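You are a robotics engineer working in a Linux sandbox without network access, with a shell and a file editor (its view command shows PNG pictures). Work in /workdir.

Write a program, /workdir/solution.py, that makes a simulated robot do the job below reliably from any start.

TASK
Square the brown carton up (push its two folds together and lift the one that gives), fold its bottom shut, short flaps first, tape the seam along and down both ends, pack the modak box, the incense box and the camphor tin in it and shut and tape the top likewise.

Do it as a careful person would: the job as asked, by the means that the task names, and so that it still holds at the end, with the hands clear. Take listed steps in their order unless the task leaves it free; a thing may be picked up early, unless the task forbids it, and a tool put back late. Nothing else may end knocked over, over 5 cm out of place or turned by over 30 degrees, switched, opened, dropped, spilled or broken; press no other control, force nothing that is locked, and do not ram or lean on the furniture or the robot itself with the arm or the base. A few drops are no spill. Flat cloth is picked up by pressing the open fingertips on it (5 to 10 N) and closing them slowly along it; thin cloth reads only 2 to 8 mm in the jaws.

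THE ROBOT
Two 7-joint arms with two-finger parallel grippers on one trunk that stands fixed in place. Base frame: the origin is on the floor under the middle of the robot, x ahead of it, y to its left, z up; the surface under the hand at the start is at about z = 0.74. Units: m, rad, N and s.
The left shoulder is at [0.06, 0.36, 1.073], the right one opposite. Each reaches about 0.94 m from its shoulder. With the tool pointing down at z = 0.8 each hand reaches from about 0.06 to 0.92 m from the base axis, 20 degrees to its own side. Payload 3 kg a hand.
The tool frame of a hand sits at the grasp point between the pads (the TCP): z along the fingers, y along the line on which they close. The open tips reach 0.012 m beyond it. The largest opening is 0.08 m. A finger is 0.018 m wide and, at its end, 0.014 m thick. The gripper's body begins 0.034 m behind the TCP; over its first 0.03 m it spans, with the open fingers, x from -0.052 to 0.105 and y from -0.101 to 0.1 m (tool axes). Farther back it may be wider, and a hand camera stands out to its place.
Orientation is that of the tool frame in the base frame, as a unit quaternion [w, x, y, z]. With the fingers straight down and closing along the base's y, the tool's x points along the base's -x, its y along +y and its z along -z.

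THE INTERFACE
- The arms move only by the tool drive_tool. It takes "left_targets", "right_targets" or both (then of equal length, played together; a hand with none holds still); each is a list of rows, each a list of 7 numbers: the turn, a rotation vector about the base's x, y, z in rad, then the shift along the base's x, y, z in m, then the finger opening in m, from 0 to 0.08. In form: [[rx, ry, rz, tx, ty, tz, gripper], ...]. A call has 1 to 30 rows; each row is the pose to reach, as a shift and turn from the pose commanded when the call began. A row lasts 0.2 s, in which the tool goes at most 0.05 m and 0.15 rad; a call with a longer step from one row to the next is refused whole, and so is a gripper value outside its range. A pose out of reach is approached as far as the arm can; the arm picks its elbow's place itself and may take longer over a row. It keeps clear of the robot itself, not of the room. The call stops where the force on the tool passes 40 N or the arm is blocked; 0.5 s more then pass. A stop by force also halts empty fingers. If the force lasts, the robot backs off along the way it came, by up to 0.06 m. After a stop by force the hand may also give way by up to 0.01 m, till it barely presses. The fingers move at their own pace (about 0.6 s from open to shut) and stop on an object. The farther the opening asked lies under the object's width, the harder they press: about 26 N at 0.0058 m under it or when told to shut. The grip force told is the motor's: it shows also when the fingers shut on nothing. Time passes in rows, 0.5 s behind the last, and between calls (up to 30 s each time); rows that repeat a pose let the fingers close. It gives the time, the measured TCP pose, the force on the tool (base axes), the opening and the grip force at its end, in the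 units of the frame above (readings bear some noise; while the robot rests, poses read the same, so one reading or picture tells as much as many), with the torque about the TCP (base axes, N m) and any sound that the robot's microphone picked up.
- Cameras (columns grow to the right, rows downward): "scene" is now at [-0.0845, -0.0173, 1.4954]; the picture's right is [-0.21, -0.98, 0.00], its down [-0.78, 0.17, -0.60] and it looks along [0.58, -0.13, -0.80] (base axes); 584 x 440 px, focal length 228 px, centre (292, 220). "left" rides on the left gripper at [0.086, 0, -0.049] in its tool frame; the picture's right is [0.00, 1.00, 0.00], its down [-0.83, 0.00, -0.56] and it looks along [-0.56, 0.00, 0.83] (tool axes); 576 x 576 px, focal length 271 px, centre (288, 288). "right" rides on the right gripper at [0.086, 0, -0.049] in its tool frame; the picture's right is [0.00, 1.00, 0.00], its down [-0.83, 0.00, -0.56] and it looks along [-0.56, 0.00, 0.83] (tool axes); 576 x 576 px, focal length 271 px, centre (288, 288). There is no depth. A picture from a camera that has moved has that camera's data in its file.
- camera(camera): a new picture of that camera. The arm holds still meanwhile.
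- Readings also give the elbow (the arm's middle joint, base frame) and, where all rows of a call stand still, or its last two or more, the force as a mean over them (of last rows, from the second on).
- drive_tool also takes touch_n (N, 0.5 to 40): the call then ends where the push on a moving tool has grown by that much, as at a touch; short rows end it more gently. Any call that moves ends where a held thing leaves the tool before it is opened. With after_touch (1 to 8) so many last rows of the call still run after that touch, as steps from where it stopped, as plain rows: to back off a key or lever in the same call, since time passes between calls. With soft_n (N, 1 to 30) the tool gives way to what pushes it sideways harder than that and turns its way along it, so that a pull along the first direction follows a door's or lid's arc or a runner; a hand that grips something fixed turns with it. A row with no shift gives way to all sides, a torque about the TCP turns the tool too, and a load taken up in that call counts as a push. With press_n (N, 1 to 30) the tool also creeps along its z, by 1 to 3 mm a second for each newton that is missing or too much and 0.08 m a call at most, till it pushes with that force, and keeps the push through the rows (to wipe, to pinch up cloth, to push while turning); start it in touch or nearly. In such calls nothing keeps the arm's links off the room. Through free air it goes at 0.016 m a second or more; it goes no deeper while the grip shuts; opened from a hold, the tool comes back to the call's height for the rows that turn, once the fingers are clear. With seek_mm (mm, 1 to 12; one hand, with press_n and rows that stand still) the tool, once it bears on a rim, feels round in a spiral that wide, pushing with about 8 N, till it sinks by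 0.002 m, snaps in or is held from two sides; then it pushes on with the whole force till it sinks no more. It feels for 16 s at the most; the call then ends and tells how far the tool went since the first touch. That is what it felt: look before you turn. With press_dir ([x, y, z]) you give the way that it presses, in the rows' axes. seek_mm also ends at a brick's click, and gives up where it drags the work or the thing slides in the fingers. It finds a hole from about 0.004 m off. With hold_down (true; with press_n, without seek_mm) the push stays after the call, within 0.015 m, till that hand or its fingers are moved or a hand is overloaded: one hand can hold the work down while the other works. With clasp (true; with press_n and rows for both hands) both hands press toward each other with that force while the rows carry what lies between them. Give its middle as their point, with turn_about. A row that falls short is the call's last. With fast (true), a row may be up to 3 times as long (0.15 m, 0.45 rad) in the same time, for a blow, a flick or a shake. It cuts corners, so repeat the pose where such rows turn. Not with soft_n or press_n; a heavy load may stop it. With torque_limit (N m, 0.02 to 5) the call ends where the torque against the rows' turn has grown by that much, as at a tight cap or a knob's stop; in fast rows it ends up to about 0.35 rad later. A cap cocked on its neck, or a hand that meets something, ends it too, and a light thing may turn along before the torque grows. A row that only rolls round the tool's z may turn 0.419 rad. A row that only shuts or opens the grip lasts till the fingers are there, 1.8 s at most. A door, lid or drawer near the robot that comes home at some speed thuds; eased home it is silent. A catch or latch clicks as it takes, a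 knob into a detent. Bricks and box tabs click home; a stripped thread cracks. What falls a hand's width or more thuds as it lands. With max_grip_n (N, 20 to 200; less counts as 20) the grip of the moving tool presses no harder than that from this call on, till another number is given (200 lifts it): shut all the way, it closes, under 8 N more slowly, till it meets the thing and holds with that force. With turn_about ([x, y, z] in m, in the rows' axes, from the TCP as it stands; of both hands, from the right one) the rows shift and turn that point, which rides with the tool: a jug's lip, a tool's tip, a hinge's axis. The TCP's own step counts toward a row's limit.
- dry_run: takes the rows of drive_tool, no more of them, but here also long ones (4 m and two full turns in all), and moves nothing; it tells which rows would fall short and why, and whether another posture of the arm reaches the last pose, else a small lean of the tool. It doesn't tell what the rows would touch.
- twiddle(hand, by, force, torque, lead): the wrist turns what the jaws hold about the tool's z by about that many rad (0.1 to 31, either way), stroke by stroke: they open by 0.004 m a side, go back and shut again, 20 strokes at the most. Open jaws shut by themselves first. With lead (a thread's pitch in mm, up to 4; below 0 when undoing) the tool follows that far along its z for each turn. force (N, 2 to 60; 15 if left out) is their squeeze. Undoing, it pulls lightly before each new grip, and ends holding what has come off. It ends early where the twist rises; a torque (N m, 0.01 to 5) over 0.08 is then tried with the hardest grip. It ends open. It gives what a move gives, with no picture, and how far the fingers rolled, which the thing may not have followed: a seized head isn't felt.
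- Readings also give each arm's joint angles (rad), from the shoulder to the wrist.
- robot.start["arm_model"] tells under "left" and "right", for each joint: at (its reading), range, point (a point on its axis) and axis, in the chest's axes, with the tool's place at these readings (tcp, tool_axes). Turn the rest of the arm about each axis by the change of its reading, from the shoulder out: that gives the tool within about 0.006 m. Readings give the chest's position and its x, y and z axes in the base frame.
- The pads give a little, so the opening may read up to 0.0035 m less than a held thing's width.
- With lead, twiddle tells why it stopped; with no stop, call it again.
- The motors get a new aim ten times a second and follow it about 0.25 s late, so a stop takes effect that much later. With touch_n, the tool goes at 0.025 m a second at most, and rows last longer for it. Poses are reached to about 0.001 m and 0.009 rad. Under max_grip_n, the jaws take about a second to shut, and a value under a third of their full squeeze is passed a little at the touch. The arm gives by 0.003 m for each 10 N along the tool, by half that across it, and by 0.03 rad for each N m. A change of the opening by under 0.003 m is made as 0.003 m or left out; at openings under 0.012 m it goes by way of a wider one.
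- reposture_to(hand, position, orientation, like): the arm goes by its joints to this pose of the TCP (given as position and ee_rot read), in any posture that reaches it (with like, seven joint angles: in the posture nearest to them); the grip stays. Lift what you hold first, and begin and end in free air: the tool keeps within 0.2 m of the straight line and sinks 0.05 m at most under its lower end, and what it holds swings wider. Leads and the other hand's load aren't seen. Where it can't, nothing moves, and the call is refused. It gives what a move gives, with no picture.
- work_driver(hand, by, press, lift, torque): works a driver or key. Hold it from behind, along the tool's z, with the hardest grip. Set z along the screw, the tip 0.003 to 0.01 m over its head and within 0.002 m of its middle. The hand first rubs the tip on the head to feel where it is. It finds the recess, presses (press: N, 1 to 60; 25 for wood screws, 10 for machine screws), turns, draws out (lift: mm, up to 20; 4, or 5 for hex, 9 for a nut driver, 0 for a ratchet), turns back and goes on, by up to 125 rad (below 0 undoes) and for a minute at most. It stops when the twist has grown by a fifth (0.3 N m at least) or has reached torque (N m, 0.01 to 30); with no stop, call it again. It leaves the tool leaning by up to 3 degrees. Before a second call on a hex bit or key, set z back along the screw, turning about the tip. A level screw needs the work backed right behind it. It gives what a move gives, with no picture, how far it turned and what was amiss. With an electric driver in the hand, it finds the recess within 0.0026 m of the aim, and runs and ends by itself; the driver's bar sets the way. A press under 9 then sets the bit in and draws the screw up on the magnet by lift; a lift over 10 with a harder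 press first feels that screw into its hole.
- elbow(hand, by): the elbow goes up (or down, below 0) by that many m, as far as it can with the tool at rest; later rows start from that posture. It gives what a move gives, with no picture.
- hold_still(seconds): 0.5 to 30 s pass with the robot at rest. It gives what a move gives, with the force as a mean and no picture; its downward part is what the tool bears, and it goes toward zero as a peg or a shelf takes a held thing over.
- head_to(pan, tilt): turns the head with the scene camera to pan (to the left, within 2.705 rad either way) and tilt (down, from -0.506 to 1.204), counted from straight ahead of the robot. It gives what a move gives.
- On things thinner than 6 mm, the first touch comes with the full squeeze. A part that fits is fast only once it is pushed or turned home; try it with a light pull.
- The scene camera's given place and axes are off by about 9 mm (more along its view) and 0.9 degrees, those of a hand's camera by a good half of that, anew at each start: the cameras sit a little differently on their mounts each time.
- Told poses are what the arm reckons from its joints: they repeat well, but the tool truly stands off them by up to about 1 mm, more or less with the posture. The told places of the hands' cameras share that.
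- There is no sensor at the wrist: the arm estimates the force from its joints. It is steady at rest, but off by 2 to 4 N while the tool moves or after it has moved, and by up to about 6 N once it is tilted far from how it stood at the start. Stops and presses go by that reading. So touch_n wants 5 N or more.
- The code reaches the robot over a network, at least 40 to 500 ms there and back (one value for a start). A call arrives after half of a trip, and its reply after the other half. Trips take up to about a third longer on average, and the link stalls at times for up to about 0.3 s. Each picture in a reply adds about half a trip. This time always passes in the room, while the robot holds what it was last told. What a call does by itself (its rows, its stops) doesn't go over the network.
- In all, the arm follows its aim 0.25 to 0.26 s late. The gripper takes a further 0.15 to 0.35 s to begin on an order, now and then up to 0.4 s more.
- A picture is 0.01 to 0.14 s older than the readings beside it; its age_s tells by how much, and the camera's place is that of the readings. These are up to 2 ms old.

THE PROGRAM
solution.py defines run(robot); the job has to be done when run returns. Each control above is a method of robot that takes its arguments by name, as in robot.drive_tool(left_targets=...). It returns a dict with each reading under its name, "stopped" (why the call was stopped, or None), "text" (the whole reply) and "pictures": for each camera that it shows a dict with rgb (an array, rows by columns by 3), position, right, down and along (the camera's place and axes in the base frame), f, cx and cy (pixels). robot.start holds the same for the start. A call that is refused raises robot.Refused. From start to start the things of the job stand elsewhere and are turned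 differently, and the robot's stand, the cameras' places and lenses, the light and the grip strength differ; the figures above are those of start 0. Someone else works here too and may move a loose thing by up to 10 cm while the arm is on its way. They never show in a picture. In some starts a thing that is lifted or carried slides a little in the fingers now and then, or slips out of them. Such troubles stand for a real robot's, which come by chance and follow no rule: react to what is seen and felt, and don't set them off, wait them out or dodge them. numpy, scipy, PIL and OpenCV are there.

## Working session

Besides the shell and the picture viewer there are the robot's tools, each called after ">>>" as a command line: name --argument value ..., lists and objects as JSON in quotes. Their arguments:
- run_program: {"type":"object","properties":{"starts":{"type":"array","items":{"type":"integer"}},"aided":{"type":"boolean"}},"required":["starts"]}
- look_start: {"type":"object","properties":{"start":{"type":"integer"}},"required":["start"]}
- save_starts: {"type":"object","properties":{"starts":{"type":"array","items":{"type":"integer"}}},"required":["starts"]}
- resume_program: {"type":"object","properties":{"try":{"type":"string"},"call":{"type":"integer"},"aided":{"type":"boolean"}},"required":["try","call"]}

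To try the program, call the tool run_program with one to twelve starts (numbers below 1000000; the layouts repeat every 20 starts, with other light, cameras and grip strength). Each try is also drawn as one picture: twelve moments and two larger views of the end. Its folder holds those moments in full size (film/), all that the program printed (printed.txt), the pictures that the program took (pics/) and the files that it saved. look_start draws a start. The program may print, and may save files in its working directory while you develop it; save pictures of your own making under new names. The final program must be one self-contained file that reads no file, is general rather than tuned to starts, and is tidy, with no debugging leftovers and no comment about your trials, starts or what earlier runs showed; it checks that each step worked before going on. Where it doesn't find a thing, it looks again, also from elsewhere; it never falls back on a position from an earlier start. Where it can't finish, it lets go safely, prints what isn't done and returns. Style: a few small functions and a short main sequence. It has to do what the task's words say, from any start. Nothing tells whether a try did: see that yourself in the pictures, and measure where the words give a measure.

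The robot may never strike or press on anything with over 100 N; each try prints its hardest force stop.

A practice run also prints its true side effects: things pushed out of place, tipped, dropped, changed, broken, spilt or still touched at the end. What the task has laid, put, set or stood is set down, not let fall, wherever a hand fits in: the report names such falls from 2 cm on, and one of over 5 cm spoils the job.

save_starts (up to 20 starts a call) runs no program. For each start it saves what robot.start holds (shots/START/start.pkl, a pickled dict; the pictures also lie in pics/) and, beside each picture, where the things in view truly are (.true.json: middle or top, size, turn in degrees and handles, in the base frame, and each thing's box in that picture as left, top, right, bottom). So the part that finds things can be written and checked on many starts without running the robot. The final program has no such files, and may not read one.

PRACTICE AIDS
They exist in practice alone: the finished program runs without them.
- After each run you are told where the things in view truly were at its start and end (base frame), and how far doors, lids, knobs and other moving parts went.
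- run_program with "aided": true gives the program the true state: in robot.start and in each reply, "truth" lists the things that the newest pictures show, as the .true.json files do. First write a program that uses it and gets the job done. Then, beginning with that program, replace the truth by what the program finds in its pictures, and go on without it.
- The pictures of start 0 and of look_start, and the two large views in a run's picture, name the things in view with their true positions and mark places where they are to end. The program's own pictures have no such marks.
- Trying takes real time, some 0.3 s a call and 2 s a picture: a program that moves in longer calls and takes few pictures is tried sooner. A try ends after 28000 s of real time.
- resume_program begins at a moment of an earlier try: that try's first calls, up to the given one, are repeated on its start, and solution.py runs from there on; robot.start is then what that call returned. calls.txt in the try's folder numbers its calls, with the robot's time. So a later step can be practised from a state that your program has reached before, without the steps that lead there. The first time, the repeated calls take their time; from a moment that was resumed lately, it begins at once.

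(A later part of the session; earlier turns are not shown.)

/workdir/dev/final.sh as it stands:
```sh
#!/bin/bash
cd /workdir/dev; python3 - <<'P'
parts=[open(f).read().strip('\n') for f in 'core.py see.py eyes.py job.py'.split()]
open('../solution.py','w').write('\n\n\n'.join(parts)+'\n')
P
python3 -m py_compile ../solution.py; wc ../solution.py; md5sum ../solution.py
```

```bash
cd /workdir/dev; cat core.py see.py eyes.py
```

```text
"""Erect a flat carton, tape its bottom, pack three goods in it and tape its top.

Things are found by fitting their shapes to the edges of their colours in the pictures. Every move is followed by
a look, and the next move is chosen from what is seen. Lengths are in metres, angles in degrees.
"""
from contextlib import suppress
from itertools import product

import cv2
import numpy as np
from scipy.optimize import least_squares
from scipy.spatial.transform import Rotation

X, Y, Z = np.eye(3)
HANDS = ("left", "right")
TABLE = 0.74
TIP = np.array([0, 0, 0.0107])      # the fingertips' end in the tool frame
OPEN, SHUT = 0.08, 0.0
CLEAR = 0.29                        # fingertips this far over the table pass over everything

# The carton: half lengths of its walls, and heights over the table.
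LONG, SHORT, SKIN, FLAP = 0.1015, 0.072, 0.0018, 0.07
FLAT_TOP, UPTURNED_TOP, UPRIGHT_TOP = 0.013, 0.167, 0.098
TAPING_YAW = -33                    # the heading at which the right arm can run the whole seam


class Trouble(Exception):
    """A step did not work out."""


class OutOfReach(Trouble):
    """An arm got only near a pose."""


# Frames and motion

def vec(*values):
    return np.array(values, float)


def sin(degrees):
    return np.sin(np.radians(degrees))


def cos(degrees):
    return np.cos(np.radians(degrees))


def rot(axis, degrees):
    return Rotation.from_rotvec(axis * np.radians(degrees)).as_matrix()


def rotvec(matrix):
    return Rotation.from_matrix(matrix).as_rotvec()


def down(yaw):
    """Fingers straight down; at yaw 0 they close along y and the camera is toward -x."""
    return rot(Z, yaw) @ np.diag([-1.0, 1.0, -1.0])


class Place:
    """A frame with an upright z: a thing's middle, its heading and a reference height."""

    def __init__(self, x, y, yaw=0.0, z=TABLE):
        self.x, self.y, self.yaw, self.z = x, y, yaw, z
        self.origin, self.axes = vec(x, y, z), rot(Z, yaw)

    def raised(self, height):
        return Place(self.x, self.y, self.yaw, self.z + height)

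    def turned(self, degrees):
        return Place(self.x, self.y, self.yaw + degrees, self.z)

    def toward(self, other, share):
        mix = (1 - share) * vec(self.x, self.y, self.yaw) + share * vec(other.x, other.y, other.yaw)
        return Place(*mix, self.z)

    def gap(self, other):
        return np.hypot(self.x - other.x, self.y - other.y)

    def point(self, x, y, h):
        return self.origin + self.axes @ vec(x, y, h)

    def tool(self, x, y, h, turn, grip=None):
        """The hand's pose with its grasp point there."""
        return self.point(x, y, h), self.axes @ turn, grip

    def tip(self, x, y, h, turn, grip=None):
        """The hand's pose with its fingertips there."""
        return self.point(x, y, h) - self.axes @ turn @ TIP, self.axes @ turn, grip


REST = {"left": (vec(0.42, 0.20, 1.08), down(-60), [0.5, -0.48, -0.07, 2.53, -0.03, 1.09, -0.6]),
        "right": (vec(0.42, -0.52, 1.08), down(60), [-0.1, -0.5, -0.25, 2.52, -0.15, 1.1, -1.3])}


class Rig:
    """The robot, moved by absolute poses."""

    def __init__(self, robot):
        self.robot, self.now = robot, robot.start
        self.aim = {hand: [*self.pose(hand), min(OPEN, max(SHUT, self.width(hand)))] for hand in HANDS}

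    def pose(self, hand):
        w, x, y, z = self.now[hand + "_ee_rot"]
        return vec(*self.now[hand + "_position"]), Rotation.from_quat([x, y, z, w]).as_matrix()

    def force(self, hand):
        return vec(*self.now[hand + "_contact_force"])

    def torque(self, hand):
        return vec(*self.now[hand + "_ft_torque"])

    def width(self, hand):
        return self.now[hand + "_gripper_width"]

    def holds(self, hand):
        """Whether the fingers press on something thicker than card."""
        return self.now[hand + "_grasp_force"] > 5 and self.width(hand) > 0.015

    def rows(self, paths, step, about):
        """Cut the hands' waypoints into rows that are played together."""
        rows, last = {hand: [] for hand in paths}, {hand: self.aim[hand] for hand in paths}
        for i in range(max(map(len, paths.values()))):
            goal = {hand: [old if new is None else new for old, new in zip(last[hand], path[min(i, len(path) - 1)])]
                    for hand, path in paths.items()}
            turn = {hand: rotvec(goal[hand][1] @ last[hand][1].T) for hand in paths}
            count = max(max(np.linalg.norm(goal[hand][0] - last[hand][0]) / step,
                            np.linalg.norm(turn[hand]) / 0.12, 1) for hand in paths)
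            for share in np.linspace(0, 1, int(np.ceil(count)) + 1)[1:]:
                for hand in paths:
                    (p0, r0, _), (p1, r1, grip) = last[hand], goal[hand]
                    r = Rotation.from_rotvec(share * turn[hand]).as_matrix() @ r0
                    rows[hand].append([(1 - share) * (p0 + r0 @ about) + share * (p1 + r1 @ about) - r @ about, r, grip])
            last = goal
        return rows

    def move(self, step=0.04, about=TIP, **paths):
        """Take the named hands through (position, orientation, opening) waypoints; None keeps a value.

        The point `about` of the tool goes in straight lines.
        """
        rows = self.rows({hand: path if isinstance(path, list) else [path] for hand, path in paths.items()}, step, about)
        for first in range(0, len(next(iter(rows.values()))), 30):
            batch = {hand: rows[hand][first:first + 30] for hand in rows}
            order = {hand + "_targets": [vec(*rotvec(r @ self.aim[hand][1].T), *(p - self.aim[hand][0]), grip).tolist()
                                         for p, r, grip in batch[hand]] for hand in rows}
            self.now = self.robot.drive_tool(**order)
            self.aim.update({hand: batch[hand][-1] for hand in rows})
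            self.check()

    def check(self):
        """Raise if the last move fell short."""
        if self.now["stopped"] or "out of reach" in self.now["text"]:
            self.aim = {hand: [*self.pose(hand), self.aim[hand][2]] for hand in HANDS}
            raise Trouble(self.now["stopped"]) if self.now["stopped"] else OutOfReach("a pose is out of reach")

    def grip(self, **openings):
        self.move(**{hand: (None, None, opening) for hand, opening in openings.items()})

    def lift(self, step=0.04, **shifts):
        self.move(step, **{hand: (self.aim[hand][0] + shift, None, None) for hand, shift in shifts.items()})

    def rest(self, *hands):
        """Rise, then go to the waiting places in the arms' usual postures."""
        hands = hands or HANDS
        with suppress(OutOfReach):
            self.lift(**{hand: Z * max(0, TABLE + CLEAR + 0.02 - self.aim[hand][0][2]) for hand in hands})
        for hand in hands:
            self.reposture(hand, *REST[hand])

    def reposture(self, hand, position, turn, joints):
        """Go to a pose through free air and arrive with about those joint angles."""
        x, y, z, w = Rotation.from_matrix(turn).as_quat().tolist()
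        try:
            self.now = self.robot.reposture_to(hand=hand, position=position.tolist(), orientation=[w, x, y, z], like=joints)
            self.aim[hand][:2] = position, turn
            self.check()
        except self.robot.Refused:
            self.move(**{hand: (position, turn, None)})

    def bear(self, **newtons):
        """Trim the named hands' heights until they press down with about those forces."""
        for _ in range(8):
            excess = {hand: self.force(hand)[2] - push for hand, push in newtons.items()}
            if max(map(abs, excess.values())) < 3:
                return
            self.lift(**{hand: Z * np.clip(e * 0.0003, -0.004, 0.004) for hand, e in excess.items()})
        raise Trouble("the hand finds nothing to press on")


# Shapes, and their fit to pictures

# Per colour: its range of hues in degrees, and the saturation at which it counts in full.
COLOURS = {"card": (16, 100, 0.3), "red": (-25, 15, 0.45), "yellow": (37, 100, 0.3),
           "green": (105, 180, 0.45), "purple": (250, 330, 0.45)}
CELL = 0.004
WORKSPACE = np.stack(np.meshgrid(np.arange(0.05, 0.95, CELL), np.arange(-0.8, 0.45, CELL)), -1)


def block(xs, ys, hs):
    return np.array([(x, y, h) for x in xs for y in ys for h in hs])


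def drum(x, y, radius, hs):
    return np.array([(x + radius * cos(a), y + radius * sin(a), h) for a in range(0, 360, 15) for h in hs])


def lying_shape(angle):
    """The carton on its side with its short walls raised by the angle; flat, it is centred on the origin."""
    heel, slope, parts = vec(0, 0.171, 0.002), rot(X, -angle), []
    for start, axes, length, wall in ((heel, np.eye(3), 0.202, 0.0495), (heel + 0.002 * Z, slope, 0.141, 0.0455),
                                      (heel - 0.202 * Y + 0.001 * Z, slope, 0.141, 0.0455),
                                      (heel - 0.141 * slope @ Y + 0.004 * Z, np.eye(3), 0.202, 0.0495)):
        parts += [start + block((-half, half), (inset - length, -inset), (-SKIN, SKIN)) @ axes.T
                  for half, inset in ((wall, 0), (0.119, 0.003))]
    return parts


def carton_shape(top, shear, *folds):
    """The standing carton; folds are the inward angles of the near, far, left and right flap on top."""
    parts = [block((-SHORT - SKIN, SHORT + SKIN), (-LONG - 0.001, LONG + 0.001), (top - 0.098, top - 0.002))]
    for inward, fold in zip((X, -X, -Y, Y), folds):
        out, half, inset = (SHORT, LONG - 0.004, 0) if inward[0] else (LONG, SHORT - 0.004, 0.003)
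        for h, up, angle in ((top - inset, Z, fold), (top - 0.097 + inset, -Z, 0 if top > 0.15 else 90)):
            axes = [np.cross(Z, inward), inward * sin(angle) + up * cos(angle), inward * cos(angle) - up * sin(angle)]
            parts.append(h * Z - out * inward + block((-half, half), (0, FLAP), (-SKIN, SKIN)) @ axes)
    return [part @ [vec(cos(shear), sin(shear), 0), Y, Z] for part in parts]


def gun_shape():
    """The tape gun's red parts, its handle and its hub, about the point where it is gripped."""
    return [block((-0.099, 0.032), (-0.011, 0.011), (0.03, 0.043)), drum(0.09, 0.027, 0.0375, (0.054, 0.055))]


def goods_shape(length, width, height):
    if length == width:
        return [drum(0, 0, length / 2, (0, height))]
    return [block((-length / 2, length / 2), (-width / 2, width / 2), (0, height))]


def placed(shape, x, y, yaw, *details):
    place = Place(x, y, yaw)
    return [place.origin + part @ place.axes.T for part in shape(*details)]


def fill(canvas, outlines):
    for pixels in outlines:
        cv2.fillConvexPoly(canvas, cv2.convexHull(np.int32(np.clip(pixels, -4000, 4000) * 16)), 1, shift=4)
    return canvas


def sample(image, pixels):
    pixels = np.float32(pixels).reshape(len(pixels), -1, 2)
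    return cv2.remap(image, pixels, None, cv2.INTER_LINEAR, borderValue=np.nan)


class View:
    """A picture, balanced to the grey table, and its camera; `mount` corrects the camera's told pose."""

    def __init__(self, picture, mount):
        self.mount, self.position = mount, vec(*picture["position"])
        self.axes = np.column_stack([picture[axis] for axis in ("right", "down", "along")])
        self.f, self.centre = picture["f"], vec(picture["cx"], picture["cy"])
        rgb = cv2.GaussianBlur(np.float32(picture["rgb"]) + 6, (0, 0), 0.6)
        table = block(np.arange(0.28, 0.66, 0.01), np.arange(-0.7, 0.3, 0.01), [TABLE])
        shades = cv2.remap(rgb, np.float32([self.project(table)]), None, cv2.INTER_NEAREST)[0]
        shades = shades[(shades.min(1) > 0.72 * shades.max(1)) & (shades.max(1) < 255)]
        cast = np.median(shades / shades.mean(1, keepdims=True), 0) if len(shades) > 20 else np.ones(3)
        self.hue, self.saturation, _ = cv2.split(cv2.cvtColor(np.float32(rgb / cast / 255), cv2.COLOR_RGB2HSV))

    def project(self, points):
        local = ((points - self.position) @ self.axes - self.mount[:3]) @ Rotation.from_rotvec(self.mount[3:]).as_matrix()
        return self.centre + self.f * local[..., :2] / np.maximum(local[..., 2:], 0.01)

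    def amount(self, colour):
        """How much each pixel shows of a colour, from 0 to 1, with print on a face closed over."""
        low, high, full = COLOURS[colour]
        amount = np.float32(np.minimum(self.saturation / full, 1) * ((self.hue - low) % 360 < high - low))
        if colour in ("card", "red"):
            return amount
        outlines, _ = cv2.findContours(np.uint8(amount > 0.6), cv2.RETR_EXTERNAL, cv2.CHAIN_APPROX_SIMPLE)
        return np.maximum(amount, cv2.erode(cv2.drawContours(np.zeros_like(amount), outlines, -1, 1, -1), None))

    def search(self, shape, colour, details, guess, yaws):
        """The heading and place at which the shape's image best covers the colour and stands out from its surroundings."""
        height = np.concatenate(shape(*details))[:, 2].mean() + TABLE
        plane = np.dstack([WORKSPACE, np.full(WORKSPACE.shape[:2], height)])
        seen = np.nan_to_num(np.clip(2 * sample(self.amount(colour), self.project(plane)) - 0.7, 0, 1))
        best = (-np.inf, guess.x, guess.y, guess.yaw)
        for yaw in yaws:
            parts = [part - self.position for part in placed(shape, guess.x, guess.y, yaw, *details)]
            flat = [(self.position + part * (height - self.position[2]) / part[:, 2:])[:, :2] for part in parts]
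            body = fill(np.zeros((161, 161), np.float32), [(part - (guess.x, guess.y)) / CELL + 80 for part in flat])
            rim = cv2.dilate(body, np.ones((9, 9))) - body
            score = cv2.filter2D(seen, -1, body / body.sum() - 0.7 * rim / rim.sum(), borderType=cv2.BORDER_CONSTANT)
            best = max(best, (score.max(), *WORKSPACE.reshape(-1, 2)[score.argmax()], yaw))
        return Place(*best[1:])

    def outline(self, parts):
        """Points on the outline of the parts' image, as weights of their corners, and the outward normals there."""
        pixels = [self.project(part) for part in parts]
        corners, weights, normals, first = np.concatenate(pixels), [], [], 0
        unit = np.eye(len(corners))
        for part in pixels:
            hull = cv2.convexHull(np.float32(part), returnPoints=False)[:, 0] + first
            for i, j in zip(hull, np.roll(hull, -1)):
                dx, dy = corners[j] - corners[i]
                count = int(min(np.hypot(dx, dy) / 5 + 0.8, 100))
                weights += [unit[i] + (unit[j] - unit[i]) * (k + 0.5) / count for k in range(count)]
                normals += [vec(dy, -dx) / max(np.hypot(dx, dy), 1e-6)] * count
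            first += len(part)
        weights, normals = np.array(weights), np.array(normals)
        beyond = self.project(weights @ np.concatenate(parts)) + 2 * normals
        bare = sample(fill(np.zeros_like(self.hue), pixels), beyond)[:, 0] < 0.5
        return weights[bare], normals[bare]

    def edges(self, parts, amount, reach):
        """For each outline point, the nearest pixel across the outline at which the colour ends."""
        weights, normals = self.outline(parts)
        points = weights @ np.concatenate(parts)
        if not len(points):
            return weights, normals, normals, np.zeros(0, bool)
        span = int(np.clip(reach * self.f / np.linalg.norm(points.mean(0) - self.position), 3, 40))
        steps = np.arange(-span - 3, span + 4)
        profile = sample(amount, self.project(points)[:, None] + steps[:, None] * normals[:, None])
        drop = np.nan_to_num(profile[:, :-4] + profile[:, 1:-3] - profile[:, 3:-1] - profile[:, 4:]) / 2
        at = (drop * (1 - 0.5 * np.abs(steps[2:-2]) / span))[:, 1:-1].argmax(1) + 1
        before, peak, after = (drop[np.arange(len(at)), at + k] for k in (-1, 0, 1))
        offset = steps[at + 2] + np.clip((after - before) / (2 * np.maximum(2 * peak - before - after, 0.01)), -1, 1)
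        return weights, normals, self.project(points) + offset[:, None] * normals, peak > 0.25


def fit(views, shape, colour, start, slack, mounts=()):
    """Adjust place, heading and details, and any given mounts, until the shape's outline lies on the colour's edges.

    Gives these values and the share of the outline that then lies on an edge.
    """
    count, amounts = len(start), [view.amount(colour) for view in views]
    values = start = np.concatenate([start, *mounts])

    def misses(values):
        for mount, part in zip(mounts, values[count:].reshape(-1, 6)):
            mount[:] = part
        corners = np.concatenate(placed(shape, *values[:count]))
        return np.concatenate([((view.project(weights @ corners) - targets) * normals).sum(1)[found]
                               for view, (weights, normals, targets, found) in zip(views, marks)])

    for reach, blur in ((0.03, 5), (0.02, 3), (0.01, 1.5), (0.005, 0.8), (0.004, 0.6)):
        marks = [view.edges(placed(shape, *values[:count]), amount, reach) for view, amount in zip(views, amounts)]
        values = least_squares(lambda v: np.concatenate([misses(v) / blur, 1.5 * (v - start) / slack]), values,
                               x_scale=slack, loss="soft_l1" if blur > 2 else "cauchy", max_nfev=15).x
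    return values[:count], (np.abs(misses(values)) < 2.5).sum() / max(20, sum(len(mark[0]) for mark in marks))
# Looking

CAMERA, SIGHT = vec(0.086, 0, -0.049), vec(-0.41, 0, 0.91)      # a hand's camera and its clear line of sight
SLACK = vec(0.03, 0.03, 15)                                     # how far a place and a heading may be off
SIZES = {"modak box": (0.1, 0.055, 0.04), "incense box": (0.085, 0.045, 0.03), "camphor tin": (0.048, 0.048, 0.035)}

# Per thing: its shape, its colour and the headings that are tried for it.
KINDS = {"flat carton": (lambda: lying_shape(2), "card", range(-45, 46, 9)),
         "tape gun": (gun_shape, "red", range(-60, 61, 10)),
         "modak box": (lambda: goods_shape(*SIZES["modak box"]), "yellow", range(-170, 0, 20)),
         "incense box": (lambda: goods_shape(*SIZES["incense box"]), "purple", range(-170, 0, 20)),
         "camphor tin": (lambda: goods_shape(*SIZES["camphor tin"]), "green", [-90])}


def gaze(target, yaw, pitch, distance):
    """The hand's pose that has the target in clear view of its camera."""
    turn = rot(Z, yaw) @ rot(Y, pitch) @ down(0)
    return target - turn @ (CAMERA + distance * SIGHT), turn, OPEN


def refine(view, name, guess):
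    """A thing's place near the guess, or None."""
    shape, colour, yaws = KINDS[name]
    (x, y, yaw), share = fit([view], shape, colour, vec(guess.x, guess.y, guess.yaw), SLACK)
    return Place(x, y, yaw if len(yaws) > 1 else guess.yaw) if share > 0.45 else None


def pick_out(view, name):
    """A thing's place anywhere in the view, or None."""
    shape, colour, yaws = KINDS[name]
    return refine(view, name, view.search(shape, colour, (), view.search(shape, colour, (), Place(0.45, -0.15), yaws), yaws))


class Carton(Place):
    """The carton as fitted to views, starting from a state: the height of its top and its shape's details."""

    def __init__(self, views, guess, top, *details):
        shape = lying_shape if top == FLAT_TOP else lambda *details: carton_shape(top, *details)
        guess = guess or views[0].search(shape, "card", details, Place(0.45, -0.15), range(-60, 61, 8))
        values, self.share = fit(views, shape, "card", vec(guess.x, guess.y, guess.yaw, *details),
                                 vec(*SLACK, *[6] * len(details)))
        super().__init__(*values[:3])
        self.views, self.top, self.folds = views, top, values[4:]
        self.angle = values[3] + (0 if top == FLAT_TOP else 90)
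        lies_flat = max(self.folds[:2], default=0) > 70     # which a long flap does only under tape
        self.merit = self.share + (0 if not lies_flat else 0.2 if self.seam_taped() else -0.2)

    def refitted(self):
        """The fit only finds angles near those it starts from, so a middling one is tried with the long flaps elsewhere."""
        best = self
        for flap, angle in product(range(len(self.folds[:2])), (-49, 0, 50)):
            if best.merit < 0.9:
                other = Carton(self.views, best, self.top, best.angle - 90, *best.folds[:flap], angle, *best.folds[flap + 1:])
                best = other if other.merit > best.merit + 0.05 else best
        return best

    def at(self, place):
        return self.gap(place) < 0.015 and abs(self.yaw - place.yaw) < 4

    def content(self, name):
        """The largest area that shows in a thing's colour through the carton's opening."""
        rim, areas = self.origin + block((-SHORT, SHORT), (-LONG, LONG), [self.top]) @ self.axes.T, []
        for view in self.views[1:]:
            opening = fill(np.zeros_like(view.hue), [view.project(rim)])
            vivid = (view.amount(KINDS[name][1]) > 0.9) & (view.saturation > 0.36)
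            areas.append((vivid * opening).sum() / opening.sum() * 4 * SHORT * LONG)
        return max(areas)

    def tape_at(self, y, h, views):
        """Whether the middle of the carton is there more saturated than the card beside it."""
        points = np.array([self.point(x, y, h) for x in (-0.045, -0.012, 0.012, 0.045)])
        shades = [sample(view.saturation, view.project(points))[:, 0] for view in views]
        return any(min(b - a, c - d) > 0.08 for a, b, c, d in shades)

    def seam_taped(self):
        return sum(self.tape_at(y, self.top, self.views[1:]) for y in np.linspace(-0.085, 0.085, 7)) >= 6

    def ends_taped(self):
        """Whether tape runs down the left end, and whether down the right one."""
        return [all(self.tape_at(side * LONG, self.top - depth, [view]) for depth in (0.016, 0.032, 0.048))
                for side, view in zip((1, -1), self.views[1:])]


class Eyes:
    """The three cameras, with the corrections of their mounts."""

    def __init__(self, rig):
        self.rig, self.mounts = rig, {camera: np.zeros(6) for camera in ("scene", *HANDS)}

    def view(self, camera):
        return View(self.rig.robot.camera(camera=camera)["pictures"][camera], self.mounts[camera])

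    def views(self):
        """Ever more views of the table: from the head, then from each hand."""
        yield self.view("scene")
        for hand, y, yaw in (("left", 0.1, -170), ("right", -0.45, 170), ("left", -0.15, -90), ("right", -0.2, 90)):
            self.rig.move(**{hand: gaze(vec(0.45, y, TABLE), yaw, 0, 0.45)})
            view = self.view(hand)
            self.rig.rest(hand)
            yield view

    def find(self, name):
        for view in self.views():
            place = pick_out(view, name)
            if place:
                return place
        raise Trouble(f"the {name} is nowhere to be seen")

    def calibrate(self):
        """Correct the cameras' mounts until views of the flat carton from all sides agree."""
        flat, views = self.find("flat carton"), [self.view("scene")]
        for hand, side in zip(HANDS, (1, -1)):
            for yaw, pitch, distance in ((20, 0, 0.24), (90, 0, 0.48), (170, 15, 0.24)):
                self.rig.move(**{hand: gaze(flat.origin, -side * yaw, pitch, distance)})
                views.append(self.view(hand))
            self.rig.rest(hand)
        for mount in self.mounts.values():
            mount[:] = 0
        slack = np.concatenate([SLACK, *(size * vec(0.009, 0.009, 0.018, 0.016, 0.016, 0.016) for size in (1, 0.55, 0.55))])
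        _, share = fit(views, *KINDS["flat carton"][:2], vec(flat.x, flat.y, flat.yaw), slack, list(self.mounts.values()))
        if share < 0.7:
            raise Trouble("the views of the flat carton do not agree")

    def close_in(self, hand, name, ahead, low):
        """Come down over a thing, looking on the way, until it proves to lie where it was last seen."""
        place = None
        self.rig.rest()
        for _ in range(4):
            place = place or self.find(name)
            self.rig.move(**{hand: place.tip(ahead, 0, 0.24, down(0), OPEN)})
            view = self.view(hand)
            place = refine(view, name, place) or pick_out(view, name)
            if not place:
                self.rig.rest(hand)
                continue
            self.rig.move(**{hand: [place.tip(ahead, 0, h, down(0)) for h in (0.2, low)]})
            seen = refine(self.view(hand), name, place)
            if seen and seen.gap(place) < 0.01:
                return seen
        raise Trouble(f"the {name} is not where it was seen")

    def carton(self, guess, states):
        """Look at the carton from the head and over both its ends, and tell which of the states it is in."""
        for _ in range(4):
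            self.rig.move(left=guess.tool(0, 0.15, 0.4, down(-90), OPEN), right=guess.tool(0, -0.15, 0.4, down(90), OPEN))
            views = [self.view(camera) for camera in self.mounts]
            found = [Carton(views, guess, *state) for state in states]
            if max(carton.share for carton in found) < 0.7:
                found = [max(carton, Carton(views, None, *state), key=lambda carton: carton.merit)
                         for carton, state in zip(found, states)]
            best = found[np.argmax([carton.merit + 0.03 * progress for progress, carton in enumerate(found)])].refitted()
            if best.share > 0.6 and best.gap(guess) < 0.04 and abs(best.yaw - guess.yaw) < 12:
                return best
            guess = best
        raise Trouble("the carton does not look as it should")
```

```bash
cd /workdir/dev; ./final.sh; cat dbg.py tail.py part.sh jd.py
```

```text
 1026  6058 49705 ../solution.py
dd4fde65089e2d6859b33d26f1654dcb  ../solution.py
# ---------------- development layer ----------------
import json, functools, time
np.set_printoptions(precision=3, suppress=True, linewidth=220)
RNG = vec(2.86,1.73,2.86,3.04,2.86,3.12,2.08), vec(-2.86,-1.73,-2.86,.1,-2.86,-.58,-3.65)
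SPY=[]; LOG=open('log.txt','w')
def note(*a):
    _print(*a,file=LOG,flush=True)
_print=print
def print(*a):
    note('PRINT',SPY[0].n,*[str(x)[:110] for x in a]); _print(SPY[0].n,*[str(x)[:110] for x in a])
class Spy:
    def __init__(s, robot): s.r=robot; s.Refused=robot.Refused; s.start=robot.start; s.n=0; s.T={}; s.reset(); s.verbose=False; s.Q=np.eye(3); s.G=0; s.held={}; s.take(robot.start); SPY.append(s)
    def reset(s): s.F={h:0 for h in HANDS}; s.m={h:(9,0) for h in HANDS}; s.snd=[]
    def take(s, r):
        T=r.get('truth'); T=T.get('things') if isinstance(T,dict) else T
        s.fresh={t['name']:t for t in T or []}; s.T.update(s.fresh)
    def __getattr__(s, name):
        def f(**kw):
            s.n+=1
            try: r=getattr(s.r,name)(**kw)
            except s.Refused as e: note('  REFUSED',s.n,name,e); raise
            s.take(r)
            if name=='camera' and s.fresh: json.dump(s.fresh,open(f'truth_{s.n:03d}_{kw["camera"]}.json','w'))
            if 'left_position' in r:
                for h in HANDS:
                    s.F[h]=max(s.F[h],np.linalg.norm(r[h+'_contact_force'])); q=vec(*r[h+'_joint angles']); m=np.minimum(RNG[0]-q,q-RNG[1]); s.m[h]=min(s.m[h],(round(float(m.min()),2),int(m.argmin())+1))
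                    w=r[h+'_gripper_width']
                    if w>.015 and r[h+'_grasp_force']>10:
                        o=r[h+'_ee_rot']; R=Rotation.from_quat([*o[1:],o[0]]).as_matrix()
                        for k,t in s.fresh.items():
                            if 'carton' in k: continue
                            d=np.concatenate([R.T@(vec(*p)-r[h+'_position']) for p in [t['centre'],*t.get('handles',[])]])*1e3
                            if np.linalg.norm(d[:3])<(130 if 'gun' in k else 40) and (k not in s.held or np.abs(d-s.held[k]).max()>3): s.held[k]=d; note('  held',s.n,k,d.round(0),'w%.4f'%w)
                ex=[l for l in r['text'].split('\n') if not l.startswith(('clock','left_','right_','chest','head pan','left joints allow','right joints allow','stops so far','heard'))]
                s.snd+=[f'{s.n}:'+l[7:90].strip().replace('rip, ','r').replace('rip','r') for l in r['text'].split('\n') if l.startswith('heard')]
                s.G=max(s.G,r['right_grasp_force'])
                if name=='drive_tool':
                    note('   .' if not ex else '  !!',f'[{s.n}]',*[f"{h[0]} {vec(*r[h+'_position'])} F{(s.Q.T@vec(*r[h+'_contact_force'])).round(0)} T{(s.Q.T@vec(*r[h+'_ft_torque']))[0]:.2f} w{r[h+'_gripper_width']:.4f}" for h in HANDS],s.state()[:50],' | '.join(ex)[:260],*[l[7:] for l in r['text'].split('\n') if l.startswith('heard')])
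                    note('   q' if not ex else '  !q',*[np.round(r[h+'_joint angles'],2) for h in HANDS])
            return r
        return f
    def box(s):
        T=s.fresh; W={n.split()[2]:vec(*t['centre']) for n,t in T.items() if n.endswith(' wall')}
        if 'left' in W and 'right' in W:
            d=W['left']-W['right']; c=(W['left']+W['right'])/2; return c[0],c[1],c[2],np.degrees(np.arctan2(d[1],d[0]))%180-90
        if 'brown carton' in T and W:
            t=T['brown carton']; yaw=(t['yaw']+180)%180-90; c=vec(*t['centre']); o=[w for w in W.values()]
            c=c+np.sign((o[0]-c)@rot(Z,yaw)@X)*.072*rot(Z,yaw)@X
            return c[0],c[1],c[2],yaw
    def state(s):
        T=s.fresh; b=s.box()
        return ('(%.3f,%.3f,%.3f,%.0f) '%b if b else '')+' '.join(f"{''.join(w[0] for w in n.split()[2:])}={T[n]['now']:.0f}" for n in sorted(T) if 'now' in T[n] and abs(T[n]['now'])>4 and not n.endswith(('left wall','back wall')))
def traced(fn):
    @functools.wraps(fn)
    def g(rig,*a,**k):
        s=rig.robot; s.reset(); n=s.n; s.Q=next((p.axes for p in a if isinstance(p,Place)),np.eye(3))
        try: return fn(rig,*a,**k)
        finally:
            note(f"{fn.__name__[:9]} {n}-{s.n} F{s.F['left']:.0f}/{s.F['right']:.0f}",*[f'{h[0]}{s.m[h]}' for h in HANDS if s.m[h][0]<.15],*s.snd,*([f'G{s.G:.0f}'] if fn.__name__=='take_gun' else []))
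    return g
for _n in 'slide square_up stand_upturned set_square fold_short_flaps fold_long_flaps take_gun lay_gun shift_gun tape_seam turn_over spread_long_flaps pack'.split(): globals()[_n]=traced(globals()[_n])
_fit=fit; _vi=View.__init__; _ec=Eyes.carton; _ci=Carton.__init__; ALT=[]
def _vinit(s,p,m): _vi(s,p,m); s.rgb=p['rgb']; s.n=SPY[0].n; s.truth=dict(SPY[0].fresh)
View.__init__=_vinit
def fit(views,shape,colour,start,slack,mounts=()):
    v,q=_fit(views,shape,colour,start,slack,mounts); t=''; T={k:x for w in views for k,x in w.truth.items()}
    n={'yellow':'modak box','purple':'incense box','green':'camphor tin','red':'red tape gun'}.get(colour)
    if n in T:
        x=T[n]; c=vec(*x['centre']) if colour!='red' else vec(*x['handles'][0])+.04*rot(Z,x['yaw'])@X
        t='err %.0f %.0f %.0f'%(*(v[:2]-c[:2])*1e3,(v[2]-x['yaw']+90)%180-90 if colour!='green' else 0)
    if len(views)!=3: note(f'  see {views[-1].n} {colour}{len(views)} {v[0]:.3f} {v[1]:.3f} {v[2]:.1f} q{q:.2f}',t,*[(m*[1e3,1e3,1e3,57.3,57.3,57.3]).round(1) for m in mounts])
    else: ALT.append((q,placed(shape,*v)))
    return v,q
def _carton(e,guess,states):
    ALT.clear(); s=SPY[0]; c=None
    try: c=_ec(e,guess,states); return c
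    finally:
        if c:
            s.fresh={k:x for w in c.views for k,x in w.truth.items()}; parts=[p for q,p in ALT if q==c.share][0]; ims=[]
            note(f'  box {s.n} {c.x:.3f} {c.y:.3f} {c.yaw:.1f} top{c.top} a{c.angle:.0f}',c.folds.round(0),'T'*c.seam_taped()+''.join(a*b for a,b in zip('LR',c.ends_taped())),'q',*['%.0f'%(100*q) for q,_ in ALT],s.state())
            for w in c.views:
                im=w.rgb.copy(); k,_,tt,f=w.edges(parts,w.amount('card'),.004); P=w.project(k@np.concatenate(parts))
                for p,a,g in zip(P,tt,f): cv2.circle(im,tuple(np.int32(p+.5)),1,(0,255,0) if g and np.linalg.norm(p-a)<1.5 else (0,0,255) if g else (255,0,0),-1)
                m=np.int32(np.clip(P.mean(0),150,(im.shape[1]-150,im.shape[0]-150))) if len(P) else (200,200); ims.append(im[m[1]-150:m[1]+150,m[0]-150:m[0]+150])
            cv2.imwrite(f'see_{s.n:03d}.png',np.hstack(ims)[...,::-1])
            json.dump(dict(place=[c.x,c.y,c.yaw],top=c.top,angle=c.angle,folds=c.folds.tolist(),mounts=[w.mount.tolist() for w in c.views],pos=[w.position.tolist() for w in c.views]),open(f'see_{s.n:03d}.json','w'))
        else: note('  box FAILED',s.n,*['%.0f'%(100*q) for q,_ in ALT])
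Eyes.carton=_carton

def inspect(rig,top):
    rig.move(left=top.tip(0,.15,.16,down(-90),OPEN),right=top.tip(0,-.15,.16,down(90),OPEN))
    rig.move(left=top.tip(0,.135,.03,rot(X,-12)@down(-90),OPEN),right=top.tip(0.02,-.135,.03,rot(X,5)@down(90),OPEN))
    rig.robot.camera(camera='left'); rig.robot.camera(camera='right')

_cn=Carton.content
def _content(c,name):
    a=_cn(c,name); note('content',name,'%.1f'%(a*1e4)); return a
Carton.content=_content
_run=run
def run(robot):
    spy=Spy(robot); _run(spy); note('END',spy.n)
    for c in('scene','left','right'): spy.camera(camera=c)
#!/bin/bash
# part.sh run_for_mounts 'body' [extra file]
cd /workdir/dev
M=$(python3 -c "import glob,json;print(json.load(open(sorted(glob.glob('/workdir/runs/$1/see_*.json'))[0]))['mounts'])")
cat > _part.py <<EOT
def run(robot):
    job=Job(Spy(robot)); rig=job.rig; eyes=job.eyes; pic=lambda c='scene':rig.robot.camera(camera=c)
    for m,v in zip(eyes.mounts.values(),$M): m[:]=v
    for h in HANDS:
        if rig.now[h+'_grasp_force']>5: rig.aim[h][2]=SHUT
    try:
$(echo "$2" | sed 's/^/        /')
    except Trouble as e: print('TROUBLE',e); pic(); pic('left'); pic('right')
EOT
./build.sh core.py see.py eyes.py job.py dbg.py $3 _part.py
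"""montage for judging: per run the packed carton (left camera), and the last look (both ends)"""
from off import *
from PIL import ImageDraw
rows=[]
for run in sys.argv[1:]:
    T=triples(run); F=pics(run); idx={f:i for i,f in enumerate(F)}
    packed=[t for t in T if cam(F[idx[t[0]]-1])=='left' and cam(F[idx[t[0]]-2])=='left'][-1]
    ims=[]
    for f,box in((packed[0],None),(packed[2],(208,170,368,380)),(T[-1][1],(208,170,368,380)),(T[-1][2],(208,170,368,380))):
        p=picture(f)
        if box is None:
            a,b=(vec(*picture(x)['position']) for x in packed[1:]); c=(a+b)/2; c[2]=.8; u,v=View(p,np.zeros(6)).project(c); box=(int(u-40),int(v-52),int(u+40),int(v+53))
        ims.append(Image.fromarray(p['rgb']).crop(box).resize((200,262),Image.LANCZOS))
    im=Image.fromarray(np.hstack(ims)); ImageDraw.Draw(im).text((3,3),run,fill=(255,255,0),stroke_width=1,stroke_fill=(0,0,0)); rows.append(np.array(im))
if len(rows)%2: rows.append(rows[0]*0)
Image.fromarray(np.vstack([np.hstack(rows[i:i+2]) for i in range(0,len(rows),2)])).save('/workdir/pics/a.png')
```

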